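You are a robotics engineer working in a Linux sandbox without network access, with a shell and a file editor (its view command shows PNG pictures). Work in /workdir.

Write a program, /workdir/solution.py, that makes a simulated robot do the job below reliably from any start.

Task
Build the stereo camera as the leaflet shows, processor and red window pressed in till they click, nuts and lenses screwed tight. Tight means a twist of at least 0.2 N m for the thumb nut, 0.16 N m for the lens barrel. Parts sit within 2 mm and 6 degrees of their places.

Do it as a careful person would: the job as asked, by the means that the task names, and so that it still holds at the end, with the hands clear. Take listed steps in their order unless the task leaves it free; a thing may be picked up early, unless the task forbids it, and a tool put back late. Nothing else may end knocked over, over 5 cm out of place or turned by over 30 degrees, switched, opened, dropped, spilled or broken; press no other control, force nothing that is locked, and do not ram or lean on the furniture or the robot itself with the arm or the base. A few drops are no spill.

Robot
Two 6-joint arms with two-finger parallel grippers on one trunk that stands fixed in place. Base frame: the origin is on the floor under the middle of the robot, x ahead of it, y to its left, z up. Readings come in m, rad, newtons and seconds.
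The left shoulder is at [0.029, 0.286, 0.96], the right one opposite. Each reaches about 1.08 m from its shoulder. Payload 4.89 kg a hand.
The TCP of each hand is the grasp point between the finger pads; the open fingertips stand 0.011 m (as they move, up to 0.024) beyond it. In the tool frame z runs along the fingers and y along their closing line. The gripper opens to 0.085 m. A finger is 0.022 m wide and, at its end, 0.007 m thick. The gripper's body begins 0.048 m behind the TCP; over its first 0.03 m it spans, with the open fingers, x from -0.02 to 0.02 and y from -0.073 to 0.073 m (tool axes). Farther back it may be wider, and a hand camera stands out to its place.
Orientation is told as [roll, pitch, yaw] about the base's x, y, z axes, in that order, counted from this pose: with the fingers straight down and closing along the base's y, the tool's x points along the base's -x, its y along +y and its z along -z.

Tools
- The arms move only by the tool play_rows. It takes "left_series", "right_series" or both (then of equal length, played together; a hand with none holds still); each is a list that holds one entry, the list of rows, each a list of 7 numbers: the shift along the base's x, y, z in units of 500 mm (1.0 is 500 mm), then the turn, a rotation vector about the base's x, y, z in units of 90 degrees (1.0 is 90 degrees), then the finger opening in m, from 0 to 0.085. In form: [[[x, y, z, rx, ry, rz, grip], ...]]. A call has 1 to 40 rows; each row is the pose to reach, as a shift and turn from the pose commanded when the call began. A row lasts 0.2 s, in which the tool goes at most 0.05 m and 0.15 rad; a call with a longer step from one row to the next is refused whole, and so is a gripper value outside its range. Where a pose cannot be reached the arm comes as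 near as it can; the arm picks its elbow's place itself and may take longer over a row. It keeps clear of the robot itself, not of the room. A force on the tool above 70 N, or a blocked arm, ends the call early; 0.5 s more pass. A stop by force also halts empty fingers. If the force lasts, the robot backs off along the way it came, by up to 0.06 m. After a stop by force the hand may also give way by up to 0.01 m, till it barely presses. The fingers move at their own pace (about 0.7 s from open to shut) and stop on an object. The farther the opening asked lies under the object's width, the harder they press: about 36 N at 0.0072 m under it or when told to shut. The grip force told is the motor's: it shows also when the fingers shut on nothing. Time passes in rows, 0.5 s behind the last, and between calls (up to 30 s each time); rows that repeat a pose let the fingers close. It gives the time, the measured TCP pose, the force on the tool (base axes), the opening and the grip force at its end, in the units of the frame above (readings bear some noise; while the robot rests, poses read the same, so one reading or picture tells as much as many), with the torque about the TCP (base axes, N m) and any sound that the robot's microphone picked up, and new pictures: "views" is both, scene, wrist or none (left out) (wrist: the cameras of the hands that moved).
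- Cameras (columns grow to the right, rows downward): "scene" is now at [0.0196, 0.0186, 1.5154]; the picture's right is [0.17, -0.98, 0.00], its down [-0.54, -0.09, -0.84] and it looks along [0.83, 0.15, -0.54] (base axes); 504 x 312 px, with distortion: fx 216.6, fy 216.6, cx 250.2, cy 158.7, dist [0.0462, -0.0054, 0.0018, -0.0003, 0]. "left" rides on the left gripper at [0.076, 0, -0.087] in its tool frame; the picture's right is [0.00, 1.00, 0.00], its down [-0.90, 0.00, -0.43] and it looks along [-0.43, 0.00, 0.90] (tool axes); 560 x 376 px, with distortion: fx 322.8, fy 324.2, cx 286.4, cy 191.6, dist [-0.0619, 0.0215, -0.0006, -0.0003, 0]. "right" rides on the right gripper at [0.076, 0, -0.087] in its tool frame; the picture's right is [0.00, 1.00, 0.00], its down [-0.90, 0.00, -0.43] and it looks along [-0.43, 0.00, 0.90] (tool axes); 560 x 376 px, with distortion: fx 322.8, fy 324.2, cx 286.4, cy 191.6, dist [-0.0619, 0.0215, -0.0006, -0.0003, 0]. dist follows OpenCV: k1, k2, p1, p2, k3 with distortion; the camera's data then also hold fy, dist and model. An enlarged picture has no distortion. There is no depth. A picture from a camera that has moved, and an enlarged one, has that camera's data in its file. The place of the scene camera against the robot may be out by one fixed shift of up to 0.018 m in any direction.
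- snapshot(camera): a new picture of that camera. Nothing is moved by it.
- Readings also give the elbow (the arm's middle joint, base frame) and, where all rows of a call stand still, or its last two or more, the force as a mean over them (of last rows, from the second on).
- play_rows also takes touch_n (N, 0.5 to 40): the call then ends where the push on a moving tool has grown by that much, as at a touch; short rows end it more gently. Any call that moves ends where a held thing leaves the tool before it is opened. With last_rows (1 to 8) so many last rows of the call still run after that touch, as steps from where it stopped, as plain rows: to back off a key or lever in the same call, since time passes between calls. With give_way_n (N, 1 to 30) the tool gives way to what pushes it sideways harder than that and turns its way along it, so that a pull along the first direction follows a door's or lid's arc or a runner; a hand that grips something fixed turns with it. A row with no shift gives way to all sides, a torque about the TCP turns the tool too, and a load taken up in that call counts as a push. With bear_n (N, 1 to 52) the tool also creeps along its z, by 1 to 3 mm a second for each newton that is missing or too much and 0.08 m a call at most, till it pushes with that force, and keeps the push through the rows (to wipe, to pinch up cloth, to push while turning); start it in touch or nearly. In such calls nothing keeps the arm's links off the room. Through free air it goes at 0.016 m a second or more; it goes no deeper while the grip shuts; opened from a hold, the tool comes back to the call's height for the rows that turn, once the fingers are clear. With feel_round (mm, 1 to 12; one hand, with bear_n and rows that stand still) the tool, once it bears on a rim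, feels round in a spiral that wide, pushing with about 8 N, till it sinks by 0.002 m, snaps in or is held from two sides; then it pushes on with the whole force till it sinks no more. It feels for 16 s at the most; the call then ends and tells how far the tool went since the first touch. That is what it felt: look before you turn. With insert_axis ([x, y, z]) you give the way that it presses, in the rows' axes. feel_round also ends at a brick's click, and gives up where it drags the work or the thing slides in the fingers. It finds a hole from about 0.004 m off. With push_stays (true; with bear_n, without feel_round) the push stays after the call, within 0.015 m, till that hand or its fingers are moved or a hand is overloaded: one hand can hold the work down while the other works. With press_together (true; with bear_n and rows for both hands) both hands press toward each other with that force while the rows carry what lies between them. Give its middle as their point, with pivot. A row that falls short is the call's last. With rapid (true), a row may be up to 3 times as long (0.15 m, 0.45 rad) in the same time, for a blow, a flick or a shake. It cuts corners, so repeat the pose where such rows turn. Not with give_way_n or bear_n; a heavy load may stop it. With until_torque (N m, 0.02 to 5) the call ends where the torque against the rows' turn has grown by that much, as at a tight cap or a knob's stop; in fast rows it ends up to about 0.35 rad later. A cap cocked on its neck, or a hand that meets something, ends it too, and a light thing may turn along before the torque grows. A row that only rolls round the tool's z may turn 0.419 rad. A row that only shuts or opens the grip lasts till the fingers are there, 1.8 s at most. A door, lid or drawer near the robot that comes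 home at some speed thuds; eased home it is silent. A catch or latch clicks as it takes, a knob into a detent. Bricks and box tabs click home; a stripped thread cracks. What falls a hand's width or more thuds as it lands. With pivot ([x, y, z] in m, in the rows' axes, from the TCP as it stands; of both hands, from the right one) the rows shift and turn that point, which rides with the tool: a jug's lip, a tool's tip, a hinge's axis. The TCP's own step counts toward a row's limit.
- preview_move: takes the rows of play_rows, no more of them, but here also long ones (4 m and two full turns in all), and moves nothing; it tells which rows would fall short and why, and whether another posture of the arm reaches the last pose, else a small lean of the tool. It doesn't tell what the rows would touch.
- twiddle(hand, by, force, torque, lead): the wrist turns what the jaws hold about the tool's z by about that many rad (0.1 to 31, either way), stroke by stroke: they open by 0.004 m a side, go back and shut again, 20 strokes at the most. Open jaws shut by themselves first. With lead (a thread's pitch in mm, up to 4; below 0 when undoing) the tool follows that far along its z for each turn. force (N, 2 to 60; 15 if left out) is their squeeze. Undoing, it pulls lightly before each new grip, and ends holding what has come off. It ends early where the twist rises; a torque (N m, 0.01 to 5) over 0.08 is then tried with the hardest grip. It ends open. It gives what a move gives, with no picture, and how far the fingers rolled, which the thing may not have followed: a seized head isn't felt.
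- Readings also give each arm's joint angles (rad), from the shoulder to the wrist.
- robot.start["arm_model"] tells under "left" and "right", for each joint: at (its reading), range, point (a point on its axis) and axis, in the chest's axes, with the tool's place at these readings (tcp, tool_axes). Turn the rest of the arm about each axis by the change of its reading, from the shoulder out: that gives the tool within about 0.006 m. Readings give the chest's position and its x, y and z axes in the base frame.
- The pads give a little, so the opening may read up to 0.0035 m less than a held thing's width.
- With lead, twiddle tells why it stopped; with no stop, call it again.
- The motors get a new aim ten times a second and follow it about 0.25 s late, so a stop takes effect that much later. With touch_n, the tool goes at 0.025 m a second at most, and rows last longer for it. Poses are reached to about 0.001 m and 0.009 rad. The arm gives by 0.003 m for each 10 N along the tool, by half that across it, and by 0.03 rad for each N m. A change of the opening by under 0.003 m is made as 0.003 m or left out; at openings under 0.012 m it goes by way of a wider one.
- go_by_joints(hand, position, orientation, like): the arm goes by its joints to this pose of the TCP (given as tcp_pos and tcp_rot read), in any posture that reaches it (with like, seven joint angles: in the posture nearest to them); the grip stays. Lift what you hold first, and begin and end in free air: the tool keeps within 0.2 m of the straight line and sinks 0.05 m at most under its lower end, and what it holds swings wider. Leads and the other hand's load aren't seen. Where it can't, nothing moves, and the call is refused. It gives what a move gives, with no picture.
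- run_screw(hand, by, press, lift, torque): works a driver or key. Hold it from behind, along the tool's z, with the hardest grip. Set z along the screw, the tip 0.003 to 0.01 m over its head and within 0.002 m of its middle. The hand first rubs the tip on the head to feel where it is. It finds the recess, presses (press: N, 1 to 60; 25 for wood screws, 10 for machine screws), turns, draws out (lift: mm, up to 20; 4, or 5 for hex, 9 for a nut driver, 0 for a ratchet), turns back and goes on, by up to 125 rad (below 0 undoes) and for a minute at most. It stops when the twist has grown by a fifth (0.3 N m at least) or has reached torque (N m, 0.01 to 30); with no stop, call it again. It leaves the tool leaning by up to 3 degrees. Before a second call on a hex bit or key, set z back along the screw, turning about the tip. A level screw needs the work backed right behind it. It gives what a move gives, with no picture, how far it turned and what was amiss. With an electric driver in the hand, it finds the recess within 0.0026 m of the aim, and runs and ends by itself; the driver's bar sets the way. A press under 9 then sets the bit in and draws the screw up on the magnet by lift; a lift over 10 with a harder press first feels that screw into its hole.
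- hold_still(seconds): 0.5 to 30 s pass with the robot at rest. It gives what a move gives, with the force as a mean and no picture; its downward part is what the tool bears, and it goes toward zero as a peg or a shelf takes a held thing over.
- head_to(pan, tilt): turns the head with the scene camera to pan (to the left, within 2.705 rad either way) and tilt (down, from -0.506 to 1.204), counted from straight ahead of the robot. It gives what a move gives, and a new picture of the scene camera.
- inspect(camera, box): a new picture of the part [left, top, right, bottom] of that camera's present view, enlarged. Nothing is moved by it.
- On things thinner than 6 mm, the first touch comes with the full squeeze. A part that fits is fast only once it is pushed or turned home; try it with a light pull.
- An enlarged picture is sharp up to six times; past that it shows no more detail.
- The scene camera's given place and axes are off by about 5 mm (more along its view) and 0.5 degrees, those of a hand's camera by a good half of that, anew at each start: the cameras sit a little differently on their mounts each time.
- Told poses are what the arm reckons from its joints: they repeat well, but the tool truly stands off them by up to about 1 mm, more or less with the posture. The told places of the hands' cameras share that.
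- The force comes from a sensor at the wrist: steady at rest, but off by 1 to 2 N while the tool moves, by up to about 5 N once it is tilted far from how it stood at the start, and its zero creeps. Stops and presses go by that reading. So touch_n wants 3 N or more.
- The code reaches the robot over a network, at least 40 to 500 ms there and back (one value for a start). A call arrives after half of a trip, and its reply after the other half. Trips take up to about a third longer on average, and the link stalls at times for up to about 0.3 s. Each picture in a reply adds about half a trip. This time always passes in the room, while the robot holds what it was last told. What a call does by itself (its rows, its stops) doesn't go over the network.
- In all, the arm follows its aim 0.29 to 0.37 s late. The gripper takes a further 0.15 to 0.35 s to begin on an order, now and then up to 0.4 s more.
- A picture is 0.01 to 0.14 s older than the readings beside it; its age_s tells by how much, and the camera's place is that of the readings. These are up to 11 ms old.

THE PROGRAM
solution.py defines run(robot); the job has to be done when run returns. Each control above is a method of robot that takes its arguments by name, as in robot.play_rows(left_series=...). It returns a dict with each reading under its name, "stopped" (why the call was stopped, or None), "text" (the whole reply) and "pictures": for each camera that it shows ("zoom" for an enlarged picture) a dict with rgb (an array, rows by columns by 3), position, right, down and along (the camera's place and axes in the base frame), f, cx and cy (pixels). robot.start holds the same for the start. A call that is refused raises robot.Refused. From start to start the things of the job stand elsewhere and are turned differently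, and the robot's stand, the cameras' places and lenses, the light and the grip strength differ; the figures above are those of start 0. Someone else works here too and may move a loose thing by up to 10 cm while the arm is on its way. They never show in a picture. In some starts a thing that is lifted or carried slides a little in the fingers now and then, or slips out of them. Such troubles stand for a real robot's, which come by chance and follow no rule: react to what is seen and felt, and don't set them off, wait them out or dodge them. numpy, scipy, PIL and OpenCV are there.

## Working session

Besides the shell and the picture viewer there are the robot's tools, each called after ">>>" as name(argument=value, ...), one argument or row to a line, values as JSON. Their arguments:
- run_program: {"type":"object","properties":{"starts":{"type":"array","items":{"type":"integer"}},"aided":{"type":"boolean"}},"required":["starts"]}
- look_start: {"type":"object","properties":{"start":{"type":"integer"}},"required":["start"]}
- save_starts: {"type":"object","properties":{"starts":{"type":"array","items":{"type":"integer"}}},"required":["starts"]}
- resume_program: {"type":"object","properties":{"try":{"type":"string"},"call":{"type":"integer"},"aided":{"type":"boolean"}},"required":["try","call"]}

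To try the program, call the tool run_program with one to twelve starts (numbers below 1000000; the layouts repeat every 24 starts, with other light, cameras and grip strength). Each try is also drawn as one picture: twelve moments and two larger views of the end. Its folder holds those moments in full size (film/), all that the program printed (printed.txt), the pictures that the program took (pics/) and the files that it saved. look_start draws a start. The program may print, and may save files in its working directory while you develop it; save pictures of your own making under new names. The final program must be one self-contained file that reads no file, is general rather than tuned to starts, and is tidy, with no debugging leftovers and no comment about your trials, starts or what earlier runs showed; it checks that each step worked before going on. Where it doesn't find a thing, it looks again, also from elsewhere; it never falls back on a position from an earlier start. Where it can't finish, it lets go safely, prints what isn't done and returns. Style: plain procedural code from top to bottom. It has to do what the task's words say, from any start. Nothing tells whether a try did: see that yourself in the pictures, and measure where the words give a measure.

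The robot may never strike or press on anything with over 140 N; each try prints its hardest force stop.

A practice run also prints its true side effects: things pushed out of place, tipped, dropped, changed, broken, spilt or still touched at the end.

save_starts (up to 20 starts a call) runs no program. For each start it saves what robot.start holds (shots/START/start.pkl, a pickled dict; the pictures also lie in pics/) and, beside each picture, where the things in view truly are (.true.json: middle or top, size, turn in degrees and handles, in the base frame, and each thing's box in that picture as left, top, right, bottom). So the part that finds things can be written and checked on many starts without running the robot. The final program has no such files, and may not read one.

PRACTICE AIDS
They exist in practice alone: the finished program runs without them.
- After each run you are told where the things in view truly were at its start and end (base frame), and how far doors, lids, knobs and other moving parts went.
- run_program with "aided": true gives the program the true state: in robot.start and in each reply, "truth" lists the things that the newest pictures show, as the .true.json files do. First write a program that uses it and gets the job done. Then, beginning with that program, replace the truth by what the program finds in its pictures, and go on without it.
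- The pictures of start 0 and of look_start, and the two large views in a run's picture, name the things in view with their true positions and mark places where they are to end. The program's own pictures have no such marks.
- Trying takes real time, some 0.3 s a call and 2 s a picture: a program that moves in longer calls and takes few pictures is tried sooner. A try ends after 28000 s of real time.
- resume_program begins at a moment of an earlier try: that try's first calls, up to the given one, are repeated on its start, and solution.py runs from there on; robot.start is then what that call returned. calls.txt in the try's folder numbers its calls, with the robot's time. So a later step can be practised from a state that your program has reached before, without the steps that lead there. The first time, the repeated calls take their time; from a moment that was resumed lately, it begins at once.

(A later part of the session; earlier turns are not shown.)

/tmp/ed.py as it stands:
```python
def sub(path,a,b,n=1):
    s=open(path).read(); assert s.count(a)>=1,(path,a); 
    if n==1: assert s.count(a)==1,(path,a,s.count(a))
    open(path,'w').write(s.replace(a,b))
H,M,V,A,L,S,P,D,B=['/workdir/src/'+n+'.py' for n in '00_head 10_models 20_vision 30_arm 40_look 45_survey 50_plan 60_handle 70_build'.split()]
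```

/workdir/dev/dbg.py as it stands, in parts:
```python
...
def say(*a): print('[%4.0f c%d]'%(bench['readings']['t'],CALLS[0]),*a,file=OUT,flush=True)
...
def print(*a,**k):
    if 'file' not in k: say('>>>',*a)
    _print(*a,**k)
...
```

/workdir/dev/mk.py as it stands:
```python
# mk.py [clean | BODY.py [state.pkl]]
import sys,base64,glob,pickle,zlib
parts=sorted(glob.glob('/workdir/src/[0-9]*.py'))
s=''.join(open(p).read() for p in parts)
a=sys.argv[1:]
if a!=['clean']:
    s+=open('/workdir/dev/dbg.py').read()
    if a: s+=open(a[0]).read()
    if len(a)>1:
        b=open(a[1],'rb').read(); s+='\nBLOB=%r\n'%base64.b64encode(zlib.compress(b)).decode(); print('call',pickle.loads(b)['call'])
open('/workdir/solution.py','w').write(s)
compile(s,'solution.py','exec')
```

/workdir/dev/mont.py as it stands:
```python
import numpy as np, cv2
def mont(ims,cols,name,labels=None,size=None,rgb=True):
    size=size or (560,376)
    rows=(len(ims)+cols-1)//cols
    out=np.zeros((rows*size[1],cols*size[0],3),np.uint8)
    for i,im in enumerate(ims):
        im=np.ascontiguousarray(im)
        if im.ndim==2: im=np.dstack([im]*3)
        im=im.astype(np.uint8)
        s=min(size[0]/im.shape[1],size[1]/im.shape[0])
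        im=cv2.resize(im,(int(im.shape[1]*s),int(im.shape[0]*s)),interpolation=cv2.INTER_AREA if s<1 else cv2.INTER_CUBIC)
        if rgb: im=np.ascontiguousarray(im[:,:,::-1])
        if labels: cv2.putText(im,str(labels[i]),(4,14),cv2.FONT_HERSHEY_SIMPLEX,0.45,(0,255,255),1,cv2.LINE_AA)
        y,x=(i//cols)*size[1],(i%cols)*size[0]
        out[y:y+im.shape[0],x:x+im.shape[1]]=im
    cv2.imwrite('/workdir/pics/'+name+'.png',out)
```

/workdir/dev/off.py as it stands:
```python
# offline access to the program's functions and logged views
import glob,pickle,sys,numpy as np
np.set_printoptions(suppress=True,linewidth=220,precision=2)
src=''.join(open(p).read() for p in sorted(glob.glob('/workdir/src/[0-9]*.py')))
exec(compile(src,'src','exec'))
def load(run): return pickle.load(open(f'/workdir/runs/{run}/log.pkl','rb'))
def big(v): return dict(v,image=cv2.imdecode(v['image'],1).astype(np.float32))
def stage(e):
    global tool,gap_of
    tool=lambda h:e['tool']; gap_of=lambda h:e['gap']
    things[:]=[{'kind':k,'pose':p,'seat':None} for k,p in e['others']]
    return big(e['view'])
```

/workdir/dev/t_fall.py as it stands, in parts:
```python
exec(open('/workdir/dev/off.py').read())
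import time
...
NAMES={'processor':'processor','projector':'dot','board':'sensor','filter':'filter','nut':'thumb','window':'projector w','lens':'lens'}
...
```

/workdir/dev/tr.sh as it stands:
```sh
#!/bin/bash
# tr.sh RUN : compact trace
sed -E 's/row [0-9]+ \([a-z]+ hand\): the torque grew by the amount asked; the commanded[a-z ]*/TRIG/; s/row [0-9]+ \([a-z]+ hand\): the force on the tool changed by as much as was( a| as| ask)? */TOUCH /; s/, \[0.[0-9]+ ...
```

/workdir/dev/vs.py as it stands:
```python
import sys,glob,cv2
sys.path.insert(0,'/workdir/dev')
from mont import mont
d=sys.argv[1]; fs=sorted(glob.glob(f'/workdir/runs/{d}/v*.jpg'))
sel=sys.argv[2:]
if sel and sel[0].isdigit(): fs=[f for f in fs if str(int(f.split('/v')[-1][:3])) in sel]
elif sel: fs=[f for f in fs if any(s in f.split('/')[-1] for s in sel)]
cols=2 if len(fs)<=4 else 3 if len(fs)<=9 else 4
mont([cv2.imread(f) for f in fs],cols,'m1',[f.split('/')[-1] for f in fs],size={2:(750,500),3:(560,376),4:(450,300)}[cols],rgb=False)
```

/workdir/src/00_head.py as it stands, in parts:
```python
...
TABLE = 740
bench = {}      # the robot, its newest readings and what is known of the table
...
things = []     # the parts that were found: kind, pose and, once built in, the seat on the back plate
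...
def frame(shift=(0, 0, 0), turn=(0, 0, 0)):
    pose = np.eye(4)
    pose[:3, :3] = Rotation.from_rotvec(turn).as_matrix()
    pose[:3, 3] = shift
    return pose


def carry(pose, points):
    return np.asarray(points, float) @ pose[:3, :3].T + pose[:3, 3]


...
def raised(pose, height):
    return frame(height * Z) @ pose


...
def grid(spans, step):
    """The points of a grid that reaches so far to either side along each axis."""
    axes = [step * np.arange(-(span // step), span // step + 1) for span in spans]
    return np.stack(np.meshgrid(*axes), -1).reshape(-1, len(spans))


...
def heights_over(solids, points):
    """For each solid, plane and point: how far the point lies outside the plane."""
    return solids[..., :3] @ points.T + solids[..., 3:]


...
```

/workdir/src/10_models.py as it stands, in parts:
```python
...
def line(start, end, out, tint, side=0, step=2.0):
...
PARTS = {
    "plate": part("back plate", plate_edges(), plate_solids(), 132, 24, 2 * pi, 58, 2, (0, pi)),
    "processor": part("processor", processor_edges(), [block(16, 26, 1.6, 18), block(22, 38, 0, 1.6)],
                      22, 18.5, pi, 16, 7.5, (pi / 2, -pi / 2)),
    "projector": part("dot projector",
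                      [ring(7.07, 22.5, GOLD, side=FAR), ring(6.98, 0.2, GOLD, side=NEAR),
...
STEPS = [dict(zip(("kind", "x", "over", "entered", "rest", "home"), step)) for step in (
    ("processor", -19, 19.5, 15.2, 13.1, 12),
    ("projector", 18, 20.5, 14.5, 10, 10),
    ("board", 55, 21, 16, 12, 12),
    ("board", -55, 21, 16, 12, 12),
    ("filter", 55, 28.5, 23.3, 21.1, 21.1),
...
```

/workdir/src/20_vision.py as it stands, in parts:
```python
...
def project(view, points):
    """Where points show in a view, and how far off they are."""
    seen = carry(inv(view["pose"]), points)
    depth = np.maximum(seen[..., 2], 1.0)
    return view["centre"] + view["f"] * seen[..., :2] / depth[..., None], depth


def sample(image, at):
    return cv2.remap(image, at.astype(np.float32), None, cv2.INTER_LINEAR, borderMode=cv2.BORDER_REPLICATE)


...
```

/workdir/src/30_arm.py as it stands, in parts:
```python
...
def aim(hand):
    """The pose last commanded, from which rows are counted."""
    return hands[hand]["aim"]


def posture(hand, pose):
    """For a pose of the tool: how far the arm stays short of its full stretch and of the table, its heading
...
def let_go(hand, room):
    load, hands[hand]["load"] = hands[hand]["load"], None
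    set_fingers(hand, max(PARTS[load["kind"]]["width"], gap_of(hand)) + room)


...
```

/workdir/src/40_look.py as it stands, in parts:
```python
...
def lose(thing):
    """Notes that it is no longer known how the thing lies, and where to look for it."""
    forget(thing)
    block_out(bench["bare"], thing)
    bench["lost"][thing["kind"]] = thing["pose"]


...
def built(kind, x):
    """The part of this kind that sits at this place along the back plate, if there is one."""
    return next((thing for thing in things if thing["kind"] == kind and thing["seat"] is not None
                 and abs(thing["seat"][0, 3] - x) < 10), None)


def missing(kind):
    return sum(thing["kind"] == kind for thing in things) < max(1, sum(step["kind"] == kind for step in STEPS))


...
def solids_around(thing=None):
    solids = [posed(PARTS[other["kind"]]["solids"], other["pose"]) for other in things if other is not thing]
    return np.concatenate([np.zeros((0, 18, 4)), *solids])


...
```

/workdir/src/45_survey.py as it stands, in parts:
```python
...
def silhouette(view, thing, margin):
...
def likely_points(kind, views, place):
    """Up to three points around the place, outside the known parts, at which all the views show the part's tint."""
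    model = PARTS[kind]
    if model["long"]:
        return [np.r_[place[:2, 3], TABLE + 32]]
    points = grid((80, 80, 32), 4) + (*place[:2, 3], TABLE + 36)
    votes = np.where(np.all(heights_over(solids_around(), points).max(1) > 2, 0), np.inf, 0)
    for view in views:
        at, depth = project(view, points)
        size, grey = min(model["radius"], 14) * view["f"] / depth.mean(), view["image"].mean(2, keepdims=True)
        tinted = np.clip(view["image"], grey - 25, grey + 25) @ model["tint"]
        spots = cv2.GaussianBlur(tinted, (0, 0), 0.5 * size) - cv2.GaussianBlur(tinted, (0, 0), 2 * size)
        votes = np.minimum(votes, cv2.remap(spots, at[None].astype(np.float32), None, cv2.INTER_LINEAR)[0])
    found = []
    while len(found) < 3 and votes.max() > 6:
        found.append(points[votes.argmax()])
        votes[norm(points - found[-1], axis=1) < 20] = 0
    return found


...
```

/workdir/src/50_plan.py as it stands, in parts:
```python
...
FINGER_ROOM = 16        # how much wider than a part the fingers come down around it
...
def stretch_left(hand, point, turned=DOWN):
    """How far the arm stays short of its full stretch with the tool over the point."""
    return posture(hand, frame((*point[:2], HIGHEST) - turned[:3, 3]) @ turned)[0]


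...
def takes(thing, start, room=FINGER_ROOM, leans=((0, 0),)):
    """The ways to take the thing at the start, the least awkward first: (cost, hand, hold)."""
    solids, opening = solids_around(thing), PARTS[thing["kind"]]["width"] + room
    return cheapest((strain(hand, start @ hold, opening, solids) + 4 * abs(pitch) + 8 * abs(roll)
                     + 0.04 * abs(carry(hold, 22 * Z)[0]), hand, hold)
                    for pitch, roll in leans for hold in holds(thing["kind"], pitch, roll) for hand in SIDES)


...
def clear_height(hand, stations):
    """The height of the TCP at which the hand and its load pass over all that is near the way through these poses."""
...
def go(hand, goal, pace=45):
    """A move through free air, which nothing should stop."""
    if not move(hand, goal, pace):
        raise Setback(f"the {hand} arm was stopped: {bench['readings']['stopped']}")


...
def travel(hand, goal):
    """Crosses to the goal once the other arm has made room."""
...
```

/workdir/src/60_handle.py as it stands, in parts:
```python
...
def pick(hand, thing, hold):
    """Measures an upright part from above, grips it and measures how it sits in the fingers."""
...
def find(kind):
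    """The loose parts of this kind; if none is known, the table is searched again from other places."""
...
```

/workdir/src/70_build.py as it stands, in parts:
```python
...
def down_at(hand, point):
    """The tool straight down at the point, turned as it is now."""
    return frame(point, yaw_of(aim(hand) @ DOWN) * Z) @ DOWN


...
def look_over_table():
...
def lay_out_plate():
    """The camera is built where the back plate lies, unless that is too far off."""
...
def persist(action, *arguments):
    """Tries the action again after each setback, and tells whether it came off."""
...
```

```bash
cd /workdir; cat > /tmp/t3.py <<'E'
import sys; sys.argv=sys.argv[:1]; __name__='x'
exec(open('/workdir/dev/t_fall.py').read())
def votes_at(kind,views,points,s1,s2,lim):
    model=PARTS[kind]; votes=np.inf
    for view in views:
        at, depth = project(view, points)
        size, grey = min(model["radius"], 14) * view["f"] / depth.mean(), view["image"].mean(2, keepdims=True)
        tinted = np.clip(view["image"], grey - lim, grey + lim) @ model["tint"]
        spots = cv2.GaussianBlur(tinted, (0, 0), s1 * size) - cv2.GaussianBlur(tinted, (0, 0), s2 * size)
        votes = np.minimum(votes, cv2.remap(spots, at[None].astype(np.float32), None, cv2.INTER_LINEAR)[0])
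    return votes
for d in (25,27,28,30,32,33):
  for i,e in enumerate(pickle.load(open(f'/workdir/runs/032_start{d}/drops.pkl','rb'))):
    kind=e['kind']
    if kind not in ('nut','lens'): continue
    things[:]=e['things']; views=[big(v) for v,_ in e['views']]
    tr=[t for t in e['truth'] if t['name'].startswith(NAMES[kind]) and not any(norm(1000*np.array(t['centre'][:2])-o['pose'][:2,3])<8 for o in things) and abs(1000*np.array(t['centre'][:2])-e['at'][:2]).max()<85]
    if not tr: continue
    c=1000*np.array(tr[0]['centre'])
    points = grid((80, 80, 32), 4) + (*e['at'][:2], TABLE + 36); points=points[np.all(heights_over(solids_around(), points).max(1) > 2, 0)]
    out=[]
    for s1,s2,lim in ((0.5,2,25),(0.5,2,10),(0.7,1.5,10)):
        v=votes_at(kind,views,points,s1,s2,lim); near=norm(points-c,axis=1)<14; b=points[near][v[near].argmax()]
        o=points[~near][v[~near].argmax()]
        out.append('%4.1f %s / %4.1f d%3.0f'%(v[near].max(),(b-c).round(),v[~near].max(),norm(o-c)))
    im=np.array([sample(v['image'],project(v,c[None,None]+grid((3,3,0),1)[None])[0]).mean((0,1)) for v in views]).mean(0)
    print(d,i,kind,int(tr[0].get('tilt',0)),' | '.join(out),im.round(),np.median(views[1]['image'].reshape(-1,3),0).round())
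E
OMP_NUM_THREADS=1 python3 /tmp/t3.py
```

```text
25 1 nut 90 13.3 [0. 1. 7.] / 11.8 d 15 | 10.7 [4. 1. 3.] /  9.2 d 15 |  5.0 [4. 1. 7.] /  4.9 d 15 [105. 107. 109.] [104. 126. 114.]
25 4 nut 180 17.3 [-3.  1.  5.] / 19.5 d129 | 10.7 [-7.  1.  9.] / 16.4 d141 |  5.6 [-3.  1.  9.] / 10.3 d139 [126. 131. 131.] [136. 163. 147.]
25 6 lens 180 60.4 [-8. -4. -4.] / 55.7 d 14 | 60.2 [-8. -4. -4.] / 55.5 d 14 | 34.6 [-8. -4. -4.] / 31.5 d 14 [87. 92. 91.] [126. 151. 137.]
27 0 lens 180 53.4 [-10.  -1.  -8.] / 53.0 d 16 | 53.4 [-10.  -1.  -8.] / 53.1 d 16 | 29.5 [-10.  -1.  -8.] / 29.3 d 14 [113. 118. 120.] [121. 147. 135.]
27 6 nut 0 19.5 [-3. -1.  9.] / 25.7 d101 | 13.1 [-3. -1.  9.] / 20.8 d101 |  7.2 [-3. -1. 13.] / 11.7 d101 [84. 90. 89.] [122. 148. 136.]
27 8 lens 90 54.1 [ 7. -2. -4.] / 53.9 d 16 | 54.2 [ 7. -2. -4.] / 54.0 d 16 | 32.5 [ 3. -2.  0.] / 32.5 d 16 [50. 52. 55.] [138. 166. 153.]
27 9 nut 180 18.0 [-2. -2.  5.] / 15.5 d 14 | 10.7 [-2. -2.  5.] /  9.0 d 14 |  5.8 [-2. -2.  5.] /  5.0 d 14 [ 95. 101. 101.] [132. 160. 147.]
28 2 nut 90 16.1 [ 3.  2. -1.] / 22.8 d112 | 12.3 [ 3.  2. -1.] / 11.8 d 15 |  5.8 [3. 2. 3.] /  5.8 d 15 [171. 170. 169.] [140. 165. 148.]
28 4 lens 0 63.3 [-2. -1. -8.] / 60.3 d 14 | 63.2 [-2. -1. -8.] / 60.2 d 14 | 40.3 [-6. -1.  4.] / 39.9 d 16 [47. 50. 53.] [127. 154. 139.]
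28 9 lens 180 48.3 [-7. -4. -8.] / 47.8 d 14 | 48.3 [-7. -4. -8.] / 47.8 d 14 | 27.0 [-7. -4. -8.] / 27.0 d 14 [109. 114. 115.] [126. 153. 140.]
28 10 nut 0 15.8 [-1.  0.  5.] / 17.6 d120 |  9.7 [-1.  0.  5.] / 14.3 d126 |  5.4 [-1.  0.  9.] /  9.4 d129 [ 97. 102. 101.] [118. 143. 131.]
30 0 lens 90 56.5 [ 6.  1. -4.] / 56.2 d 16 | 56.5 [ 6.  1. -4.] / 56.2 d 16 | 34.5 [ 6.  1. -8.] / 33.9 d 16 [50. 52. 53.] [119. 145. 132.]
30 8 lens 90 67.1 [ 3. -4.  4.] / 66.8 d 17 | 67.9 [ 3. -4.  4.] / 67.7 d 17 | 42.2 [11.  0. -4.] / 42.2 d 19 [58. 63. 66.] [134. 169. 158.]
32 1 nut 0 19.2 [-1. -2.  9.] / 19.6 d 99 | 12.8 [3. 2. 5.] / 16.3 d 99 |  6.8 [-1. -2. 13.] /  9.9 d 99 [143. 145. 142.] [127. 153. 136.]
32 3 lens 90 38.0 [ -1. -10.  -4.] / 43.9 d 71 | 37.6 [ -1. -10.  -4.] / 43.9 d 72 | 21.9 [ 3. -6. -8.] / 27.9 d 71 [53. 53. 53.] [133. 154. 139.]
32 7 nut 17 13.1 [-13.   1.   3.] / 16.0 d 25 | 10.0 [-13.   1.   3.] / 13.4 d 26 |  6.3 [-13.   1.   3.] /  8.2 d 25 [143. 144. 140.] [119. 141. 127.]
32 9 lens 90 44.4 [ 9.  1. -4.] / 44.2 d 19 | 43.9 [ 5. -3.  4.] / 43.6 d 19 | 25.9 [ 1. -3.  8.] / 26.0 d 19 [47. 47. 47.] [122. 145. 127.]
33 6 lens 0 69.5 [-7. -4. -4.] / 67.1 d 16 | 70.2 [-7. -4. -4.] / 67.7 d 16 | 44.3 [-7. -4.  0.] / 43.1 d 15 [69. 78. 78.] [134. 170. 158.]
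33 8 lens 180 59.3 [ -6.  -0. -12.] / 58.7 d 14 | 60.1 [ -6.  -0. -12.] / 59.6 d 14 | 33.4 [-10.  -0.  -4.] / 32.9 d 14 [106. 116. 119.] [132. 168. 157.]
33 10 nut 90 16.7 [1. 0. 7.] / 14.9 d 15 |  3.8 [5. 0. 7.] /  4.1 d 87 |  1.5 [ 5.  0. 11.] /  2.7 d 88 [132. 144. 148.] [136. 173. 161.]
```

```bash
cd /workdir; python3 - <<'E'
exec(open('/tmp/ed.py').read())
sub(S,'''    """Up to three points around the place, outside the known parts, at which all the views show the part's tint."""''',
'''    """Up to four points around the place, outside the known parts, at which all the views show the part's tint."""''')
sub(S,'''    votes = np.where(np.all(heights_over(solids_around(), points).max(1) > 2, 0), np.inf, 0)
''','''    clearance = heights_over(solids_around(), points).max(1).min(0, initial=np.inf)
    votes = np.where((clearance > 3) & (np.minimum(clearance, points[:, 2] - TABLE) < 22), np.inf, 0)
''')
sub(S,'''    while len(found) < 3 and votes.max() > 6:
        found.append(points[votes.argmax()])
        votes[norm(points - found[-1], axis=1) < 20] = 0
''','''    while len(found) < 4 and votes.max() > 6:
        found.append(points[votes.argmax()])
        votes[norm((points - found[-1])[:, :2], axis=1) < 22] = 0
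''')
E
cat > dev/b_rec.py <<'E'
def body(robot):
    rng=np.random.default_rng(int(abs(robot.start['left_tcp_pos'][0])*1e4)+SEED)
    if not things: look_over_table(); lay_out_plate()
    covered=built('cover',0) is not None
    for kind in KINDS:
        def drop():
            things_=find(kind); thing=things_[rng.integers(len(things_))]
            onwork=rng.random()<ONWORK or kind in ('cover','board')
            ways=takes(thing,thing['pose'],leans=((0,0),) if onwork else ((0.5,0),(-0.5,0)))
            if onwork:
                x=[s['x'] for s in STEPS if s['kind']==kind]; at=carry(bench['work'],(rng.choice(x)+rng.uniform(-22,22),rng.uniform(-35,35),0))
                ways=[w for w in ways if stretch_left(w[1],at)>10]
            if not ways: say('no way',kind); return
            _,hand,hold=ways[0]
            pick(hand,thing,hold)
            if onwork:
                g=down_at(hand,at)
                if kind=='cover':
                    gs=[frame(at-bench['work'][:3,3],(0,0,0))@bench['work']@frame(turn=(rng.uniform(-.4,.4)+f)*Z)@hold for f in (0,pi)]
                    g=min(gs,key=lambda g:abs(posture(hand,g)[2]))
                g[2,3]=clear_height(hand,[g]); travel(hand,g)
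            else:
                go(hand,raised(aim(hand),45),18); a=aim(hand)
                up=np.sign(a[2,0])
                g=a@frame(turn=(rng.uniform(1.0,1.5) if up<0 else -rng.uniform(0.9,1.1))*Y*-1)
                if g[2,2]>-0.35: g=a@frame(turn=(rng.uniform(1.0,1.4) if up<0 else -rng.uniform(0.9,1.1))*Y)
                go(hand,raised(g,-10),18)
            say('=== DROP',kind,onwork,thing['pose'][:3,3])
            let_go(hand,FINGER_ROOM); lose(thing)
        try: drop()
        except Setback as e: print('Setback in drop',e)
        ok=persist(take_stock); print(kind,'recovered' if ok and not missing(kind) else 'NOT recovered')
    persist(withdraw)
SEED=0; ONWORK=0.5; KINDS=('processor','projector','board','filter','nut','window','lens','cover')
E
python3 dev/mk.py dev/b_rec.py
```

```text
(no output)
```

>>> run_program(
  starts=[25],
  aided=true,
)

```text
start 25: the program ran to its end; ended at 1125 s after 471 calls; force stops 0; side effects: none; picture: runs/033_start25/film.png
truly, at the start (base frame, m): back plate middle [0.824, 0.114, 0.752], turned -92.0 degrees; sensor board middle [0.69, 0.43, 0.747], turned 9.0 degrees; filter cell middle [0.729, 0.194, 0.747], turned 159.0 degrees; sensor board middle [0.851, -0.348, 0.747], turned 51.0 degrees; filter cell middle [0.951, 0.18, 0.747], turned -95.0 degrees; dot projector middle [0.786, -0.075, 0.752], turned -148.0 degrees; front cover middle [0.987, -0.105, 0.757], turned 82.0 degrees; processor module middle [0.879, 0.302, 0.749], turned -22.0 degrees; thumb nut middle [1.026, 0.198, 0.747], turned -89.0 degrees; thumb nut middle [0.738, -0.195, 0.747], turned -108.0 degrees; projector window middle [0.711, -0.121, 0.748], turned -135.0 degrees; lens barrel middle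 [0.837, 0.474, 0.756], turned -33.0 degrees; lens barrel middle [0.706, 0.07, 0.756], turned 74.0 degrees
truly, at the end (base frame, m): back plate middle [0.824, 0.114, 0.752], turned -92.0 degrees; sensor board middle [0.69, 0.43, 0.747], turned 9.0 degrees; filter cell middle [0.729, 0.194, 0.747], turned 159.0 degrees; sensor board middle [0.851, -0.348, 0.747], turned 51.0 degrees; filter cell middle [0.951, 0.18, 0.747], turned -95.0 degrees; dot projector middle [0.801, 0.086, 0.762], turned -160.0 degrees; front cover middle [0.987, -0.105, 0.757], turned 82.0 degrees; processor module middle [0.94, 0.327, 0.749], turned -29.0 degrees; thumb nut middle [1.026, 0.198, 0.747], turned -89.0 degrees; thumb nut middle [0.738, -0.195, 0.747], turned -108.0 degrees; projector window middle [0.711, -0.121, 0.748], turned -135.0 degrees; lens barrel middle [0.837, 0.474, 0.756], turned -33.0 degrees; lens barrel middle [0.706, 0.07, 0.756], turned 74.0 degrees
ck: neither hand can get at the fallen dot projector
Setback: neither hand can get at the fallen dot projector
Setback: neither hand can get at the fallen dot projector
Setback: neither hand can get at the fallen dot projector
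Setback: neither hand can get at the fallen dot projector
filter NOT recovered
Setback in drop neither hand can get at the fallen dot projector
Setback: neither hand can get at the fallen dot projector
Setback: neither hand can get at the fallen dot projector
Setback: neither hand can get at the fallen dot projector
Setback: neither hand can get at the fallen dot projector
Setback: neither hand can get at the fallen dot projector
Setback: neither hand can get at the fallen dot projector
Setback: neither hand can get at the fallen dot projector
Setback: neither hand can get at the fallen dot projector
nut NOT recovered
Setback in drop neither hand can get at the fallen dot projector
Setback: neither hand can get at the fallen dot projector
Setback: neither hand can get at the fallen dot projector
Setback: neither hand can get at the fallen dot projector
Setback: neither hand can get at the fallen dot projector
Setback: neither hand can get at the fallen dot projector
Setback: neither hand can get at the fallen dot projector
Setback: neither hand can get at the fallen dot projector
Setback: neither hand can get at the fallen dot projector
window NOT recovered
Setback in drop neither hand can get at the fallen dot projector
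Setback: neither hand can get at the fallen dot projector
Setback: neither hand can get at the fallen dot projector
Setback: neither hand can get at the fallen dot projector
Setback: neither hand can get at the fallen dot projector
Setback: neither hand can get at the fallen dot projector
Setback: neither hand can get at the fallen dot projector
Setback: neither hand can get at the fallen dot projector
Setback: neither hand can get at the fallen dot projector
lens NOT recovered
Setback in drop neither hand can get at the fallen dot projector
Setback: neither hand can get at the fallen dot projector
Setback: neither hand can get at the fallen dot projector
Setback: neither hand can get at the fallen dot projector
Setback: neither hand can get at the fallen dot projector
Setback: neither hand can get at the fallen dot projector
Setback: neither hand can get at the fallen dot projector
Setback: neither hand can get at the fallen dot projector
Setback: neither hand can get at the fallen dot projector
cover NOT recovered
```

```bash
cd /workdir; W=230 dev/tr.sh 033_start25 | grep -v blob | sed -n '14,75p'; python3 dev/vs.py 033_start25 seek
```

```text
[ 50 c40] look_around ('left', ([ 659.6, 70.3, 1000.2]))
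[ 53 c42] look_around ('left', ([809.8, 70.2, 999.5]))
[ 56 c45] look_around ('left', ([ 810.1, 230.2, 1000. ]))
[ 59 c47] look_around ('left', ([ 810.4, 400.1, 1000.2]))
[ 59 c48] found 13 [('board', 690, 430), ('board', 851, -348), ('cover', 985, -105), ('filter', 728, 194), ('filter', 949, 179), ('lens', 705, 70), ('lens', 837, 474), ('nut', 738, -195), ('nut', 1023, 197), ('plate', 824, 114), (
[ 59 c48] pick ('left', 'processor', ([879.38, 302.25]), 'lean 0.50', 'posture', ([118.54, -0.12, 1.28]))
[ 64 c51] see 15 processor share 0.00 n 94 d [ 0. -0. 0.] [ 0. 0. -2.72] at [879.38 302.25 740. ]
[ 64 c51] forget processor [879.38 302.25 740.03]
[ 64 c51] >>> Setback in drop the processor is not where it was
[ 64 c51] take_stock 
[ 72 c55] see 16 plate share 0.96 n 364 d [ 0.66 -0.4 0.16] [ 0.13 0.01 -0.05] at [823.37 113.28 740.16]
[ 75 c56] look_around ('left', ([819.2, 302.1, 999.9]))
[ 75 c58] truth [('back plat', 824, 114, 752, -92, 0), ('sensor bo', 690, 430, 747, 9, 0), ('filter ce', 729, 194, 747, 159, 0), ('sensor bo', 851, -348, 747, 51, 0), ('filter ce', 951, 180, 747, -95, 0), ('dot proje', 786, -75, 7
[ 75 c58] >>> processor recovered
[ 75 c58] pick ('right', 'projector', ([785.57, -74.27]), 'lean 0.00', 'posture', ([122.43, 0.28, -0.02]))
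[ 85 c62] see 18 projector share 1.00 n 52 d [ 0.58 -0.29 -0.02] [-0.01 0.03 0. ] at [786.15 -74.56 739.98]
[ 90 c66] see 19 projector share 0.96 n 48 d [-0. 0.01 0.01] [-0. 0.03 -0. ] at [786.15 -74.55 739.99]
[ 90 c66] route [[786, -75], [760, -20], [760, 100], [801, 86]]
[ 102 c71] === DROP projector True [801.45 86.65 776.19]
[ 102 c71] let_go p [801.6 86.7 810.4] F [ 1.3 -0.2 0.3] T [0.01 0.19 0.01] gap 14.0/25 load [ 27.23 -21.08 36.09]
[ 103 c72] forget projector [801.45 86.65 776.19]
[ 103 c72] take_stock 
[ 113 c76] see 20 plate share 0.94 n 364 d [ 0.02 -0.12 0.16] [ 0.13 0. -0.02] at [823.25 113.26 740.16]
[ 115 c77] look_around ('left', ([741.4, 86.3, 999.8]))
[ 115 c79] odd [[918.0, -99.0]]
[ 115 c79] truth [('back plat', 824, 114, 752, -92, 0), ('sensor bo', 690, 430, 747, 9, 0), ('filter ce', 729, 194, 747, 159, 0), ('sensor bo', 851, -348, 747, 51, 0), ('filter ce', 951, 180, 747, -95, 0), ('front cov', 987, -105,
[ 135 c87] make_out 22 projector [918. -99.] 21s - (0.35 t88 [ 974. -158. 777.]) - *(0.38 t166 [982. -88. 767.]) - (0.36 t92 [990. -51. 776.]) - -
[ 135 c87] truth []
[ 135 c87] >>> Setback: neither hand can get at the fallen dot projector
[ 135 c87] take_stock 
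[ 167 c90] see 25 plate share 0.95 n 364 d [-0.15 0.06 0.18] [ 0.12 0.02 -0.03] at [823.32 113.42 740.18]
[ 174 c92] look_around ('right', ([ 760.4, -124.1, 999.8]))
[ 174 c93] truth [('back plat', 824, 114, 752, -92, 0), ('sensor bo', 690, 430, 747, 9, 0), ('filter ce', 729, 194, 747, 159, 0), ('sensor bo', 851, -348, 747, 51, 0), ('filter ce', 951, 180, 747, -95, 0), ('front cov', 987, -105,
[ 174 c93] >>> Setback: neither hand can get at the fallen dot projector
[ 174 c93] take_stock 
[ 184 c96] see 26 plate share 0.94 n 364 d [-0.05 0.1 0.21] [0.12 0.01 0.03] at [823.42 113.46 740.21]
[ 192 c98] look_around ('right', ([ 700.5, -124.6, 1000. ]))
[ 192 c99] truth [('back plat', 824, 114, 752, -92, 0), ('sensor bo', 690, 430, 747, 9, 0), ('filter ce', 729, 194, 747, 159, 0), ('sensor bo', 851, -348, 747, 51, 0), ('filter ce', 951, 180, 747, -95, 0), ('front cov', 987, -105,
[ 192 c99] >>> Setback: neither hand can get at the fallen dot projector
[ 192 c99] take_stock 
[ 201 c102] see 27 plate share 0.92 n 364 d [-0.06 -0.24 0.18] [0.12 0.02 0.04] at [823.19 113.52 740.18]
[ 208 c104] look_around ('right', ([ 639.9, -124.8, 1000.1]))
[ 208 c105] truth [('back plat', 824, 114, 752, -92, 0), ('sensor bo', 690, 430, 747, 9, 0), ('filter ce', 729, 194, 747, 159, 0), ('sensor bo', 851, -348, 747, 51, 0), ('filter ce', 951, 180, 747, -95, 0), ('front cov', 987, -105
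[ 208 c105] >>> Setback: neither hand can get at the fallen dot projector
[ 208 c105] take_stock 
[ 218 c108] see 28 plate share 0.94 n 364 d [0.19 0.23 0.18] [ 0.12 0.01 -0.02] at [823.41 113.32 740.18]
[ 226 c110] look_around ('right', ([ 600.4, -124.6, 999.8]))
[ 226 c112] odd [[767.0, 41.0]]
[ 226 c112] truth [('back plat', 824, 114, 752, -92, 0), ('sensor bo', 690, 430, 747, 9, 0), ('filter ce', 729, 194, 747, 159, 0), ('sensor bo', 851, -348, 747, 51, 0), ('filter ce', 951, 180, 747, -95, 0), ('front cov', 987, -105
[ 226 c112] >>> Setback: neither hand can get at the fallen dot projector
[ 226 c112] take_stock 
[ 237 c115] see 30 plate share 0.94 n 364 d [-0.09 -0.05 0.17] [0.12 0.01 0. ] at [823.36 113.41 740.17]
[ 244 c117] look_around ('right', ([ 600. , -124.8, 999.9]))
[ 244 c119] odd [[768.0, 41.0]]
[ 244 c119] truth [('back plat', 824, 114, 752, -92, 0), ('sensor bo', 690, 430, 747, 9, 0), ('filter ce', 729, 194, 747, 159, 0), ('sensor bo', 851, -348, 747, 51, 0), ('filter ce', 951, 180, 747, -95, 0), ('front cov', 987, -105
[ 244 c119] >>> Setback: neither hand can get at the fallen dot projector
[ 244 c119] take_stock 
[ 255 c122] see 32 plate share 0.94 n 364 d [-0.17 -0.09 0.19] [0.12 0.01 0.02] at [823.27 113.58 740.19]
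[ 262 c124] look_around ('right', ([ 600.3, -124.6, 999.7]))
[ 262 c126] odd [[767.0, 41.0]]
[ 262 c126] truth [('back plat', 824, 114, 752, -92, 0), ('sensor bo', 690, 430, 747, 9, 0), ('filter ce', 729, 194, 747, 159, 0), ('sensor bo', 851, -348, 747, 51, 0), ('filter ce', 951, 180, 747, -95, 0), ('front cov', 987, -105
[ 262 c126] >>> Setback: neither hand can get at the fallen dot projector
```

View /workdir/pics/m1.png

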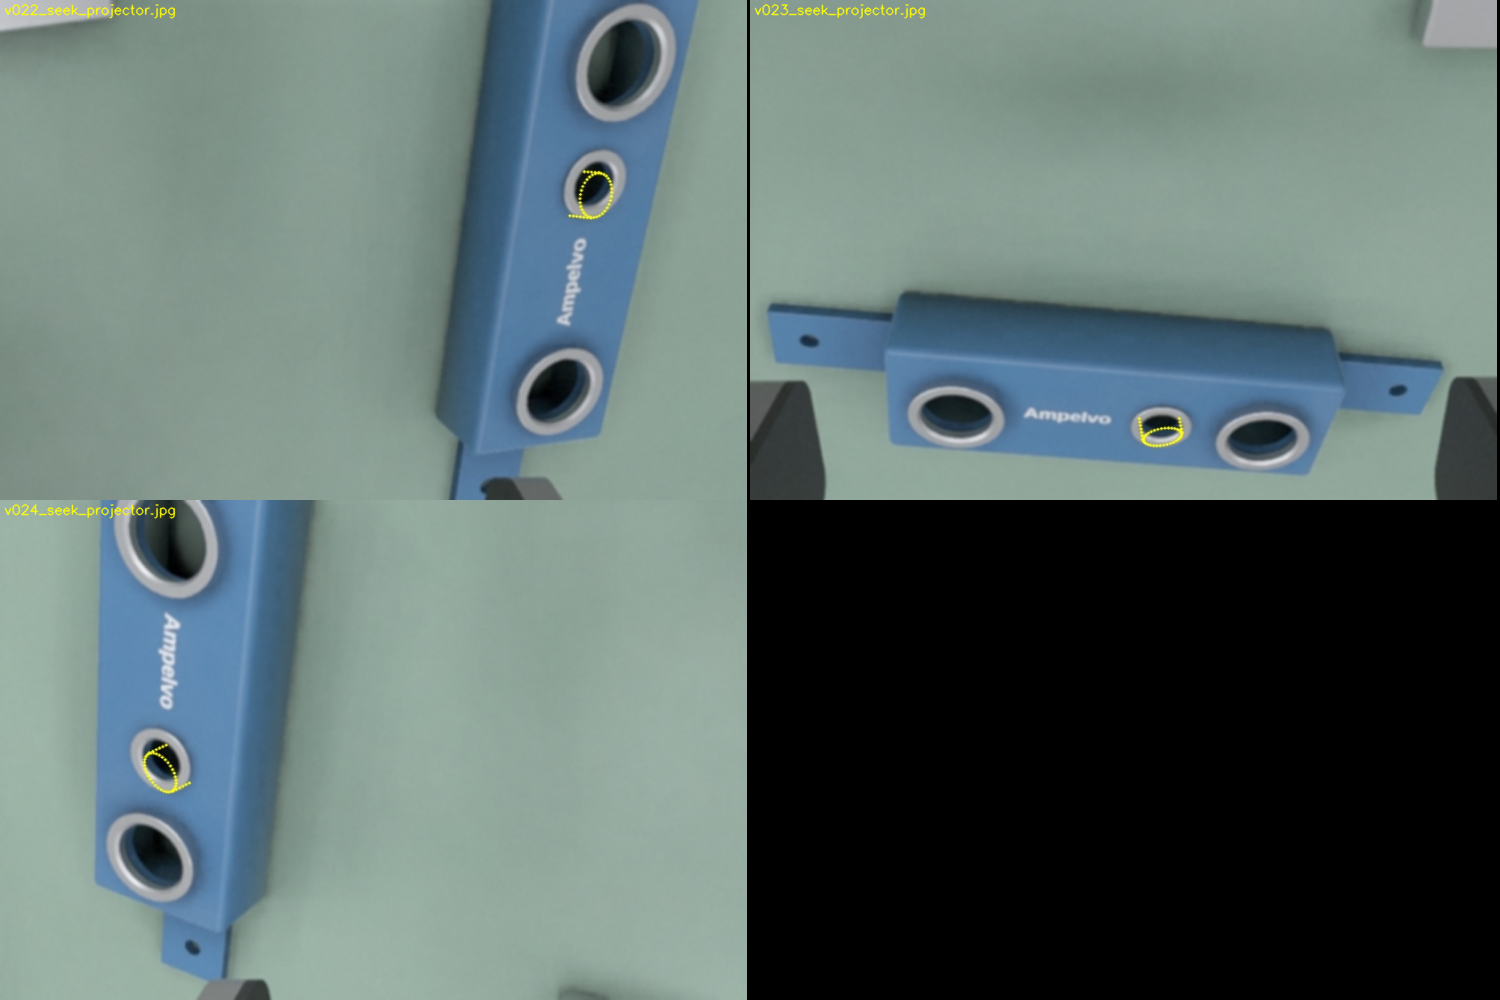

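```bash
cd /workdir; cat > /tmp/t4.py <<'E'
exec(open('/workdir/dev/off.py').read())
import matplotlib; matplotlib.use('Agg'); import matplotlib.pyplot as plt
def rel(image):
    logs=np.log(image+10); c=np.dstack([logs[...,::2]-logs[...,1:2],logs.mean(2)])
    green=(c[...,0]<-0.08)&(c[...,1]<0)&(image[...,1]>50)
    return c-np.median(c[green],0)
R={}
for d in sorted(glob.glob('/workdir/runs/03[12]_*')):
    for e in load(d.split('/')[-1]):
        if e['kind']=='blob' and e['tried'][0][1]>0.8:
            k,s,p=e['tried'][0]; v=big(e['view']); m=silhouette(v,{'kind':k,'pose':p},0); m=cv2.erode(m.astype(np.uint8),np.ones((9,9)))>0
            c=rel(v['image'])[m]; R.setdefault(k,[]).append(c[np.random.choice(len(c),60)])
fig,ax=plt.subplots(1,2,figsize=(16,8))
for k,c in R.items():
    c=np.concatenate(c); print(k,len(c),np.percentile(c,[25,50,75],axis=0).T.round(2).tolist())
    ax[0].plot(c[:,0],c[:,1],'.',ms=2,label=k); 
    if k in('nut','lens','plate','board'): ax[1].plot(c[:,0],c[:,2],'.',ms=2,label=k)
ax[0].legend(markerscale=8); ax[1].legend(markerscale=8); ax[0].grid(); ax[1].grid(); plt.tight_layout(); plt.savefig('pics/m1.png',dpi=80)
E
OMP_NUM_THREADS=1 python3 /tmp/t4.py
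```

```text
Traceback (most recent call last):
  File "/tmp/t4.py", line 2, in <module>
    import matplotlib; matplotlib.use('Agg'); import matplotlib.pyplot as plt
    ^^^^^^^^^^^^^^^^^
ModuleNotFoundError: No module named 'matplotlib'
```

```bash
cd /workdir; python3 - <<'E'
s=open('/tmp/t4.py').read().replace("import matplotlib; matplotlib.use('Agg'); import matplotlib.pyplot as plt\n","")
s=s[:s.index('fig,ax')]+'''im=np.full((700,1400,3),255,np.uint8)
COL=dict(plate=(0,0,0),nut=(200,200,0),lens=(200,0,200),board=(0,160,0),cover=(255,80,0),processor=(130,0,90),projector=(0,190,220),filter=(0,110,255),window=(0,0,220))
for g in np.arange(-2,2.1,.5):
    for o in (0,700): cv2.line(im,(int(o+300+g*180),0),(int(o+300+g*180),700),(220,220,220)); cv2.line(im,(0,int(300-g*180)),(1400,int(300-g*180)),(220,220,220))
for k,c in R.items():
    c=np.concatenate(c); print(k,len(c),np.percentile(c,[25,50,75],axis=0).T.round(2).tolist())
    for p in c[:1500]:
        cv2.circle(im,(int(300+p[0]*180),int(300-p[1]*180)),1,COL[k],-1)
        if k in('nut','lens','plate','board'): cv2.circle(im,(int(1000+p[0]*180),int(300-p[2]*180)),1,COL[k],-1)
cv2.imwrite('pics/m1.png',im)
'''
open('/tmp/t4.py','w').write(s)
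E
OMP_NUM_THREADS=1 python3 /tmp/t4.py
```

```text
board 1800 [[-0.58, -0.38, 0.13], [-0.32, -0.27, 0.1], [-1.03, -0.79, -0.63]]
window 900 [[0.62, 1.05, 1.22], [-0.01, 0.04, 0.07], [-0.92, -0.72, -0.58]]
nut 1920 [[0.05, 0.16, 0.16], [0.04, 0.09, 0.1], [-0.3, -0.04, 0.02]]
filter 1860 [[-0.35, 0.62, 0.72], [-0.76, -0.52, 0.09], [-0.86, -0.53, -0.17]]
cover 960 [[-0.28, -0.24, -0.16], [0.29, 0.39, 0.41], [-0.57, -0.33, -0.23]]
lens 1800 [[0.06, 0.12, 0.14], [0.07, 0.1, 0.18], [-1.22, -1.03, -0.85]]
plate 900 [[0.15, 0.15, 0.16], [0.1, 0.11, 0.11], [-0.03, 0.07, 0.14]]
projector 900 [[0.16, 0.21, 0.36], [-0.74, -0.68, -0.47], [-0.69, -0.62, -0.38]]
processor 780 [[0.41, 0.53, 0.6], [0.73, 0.8, 1.01], [-1.08, -0.81, -0.53]]
```

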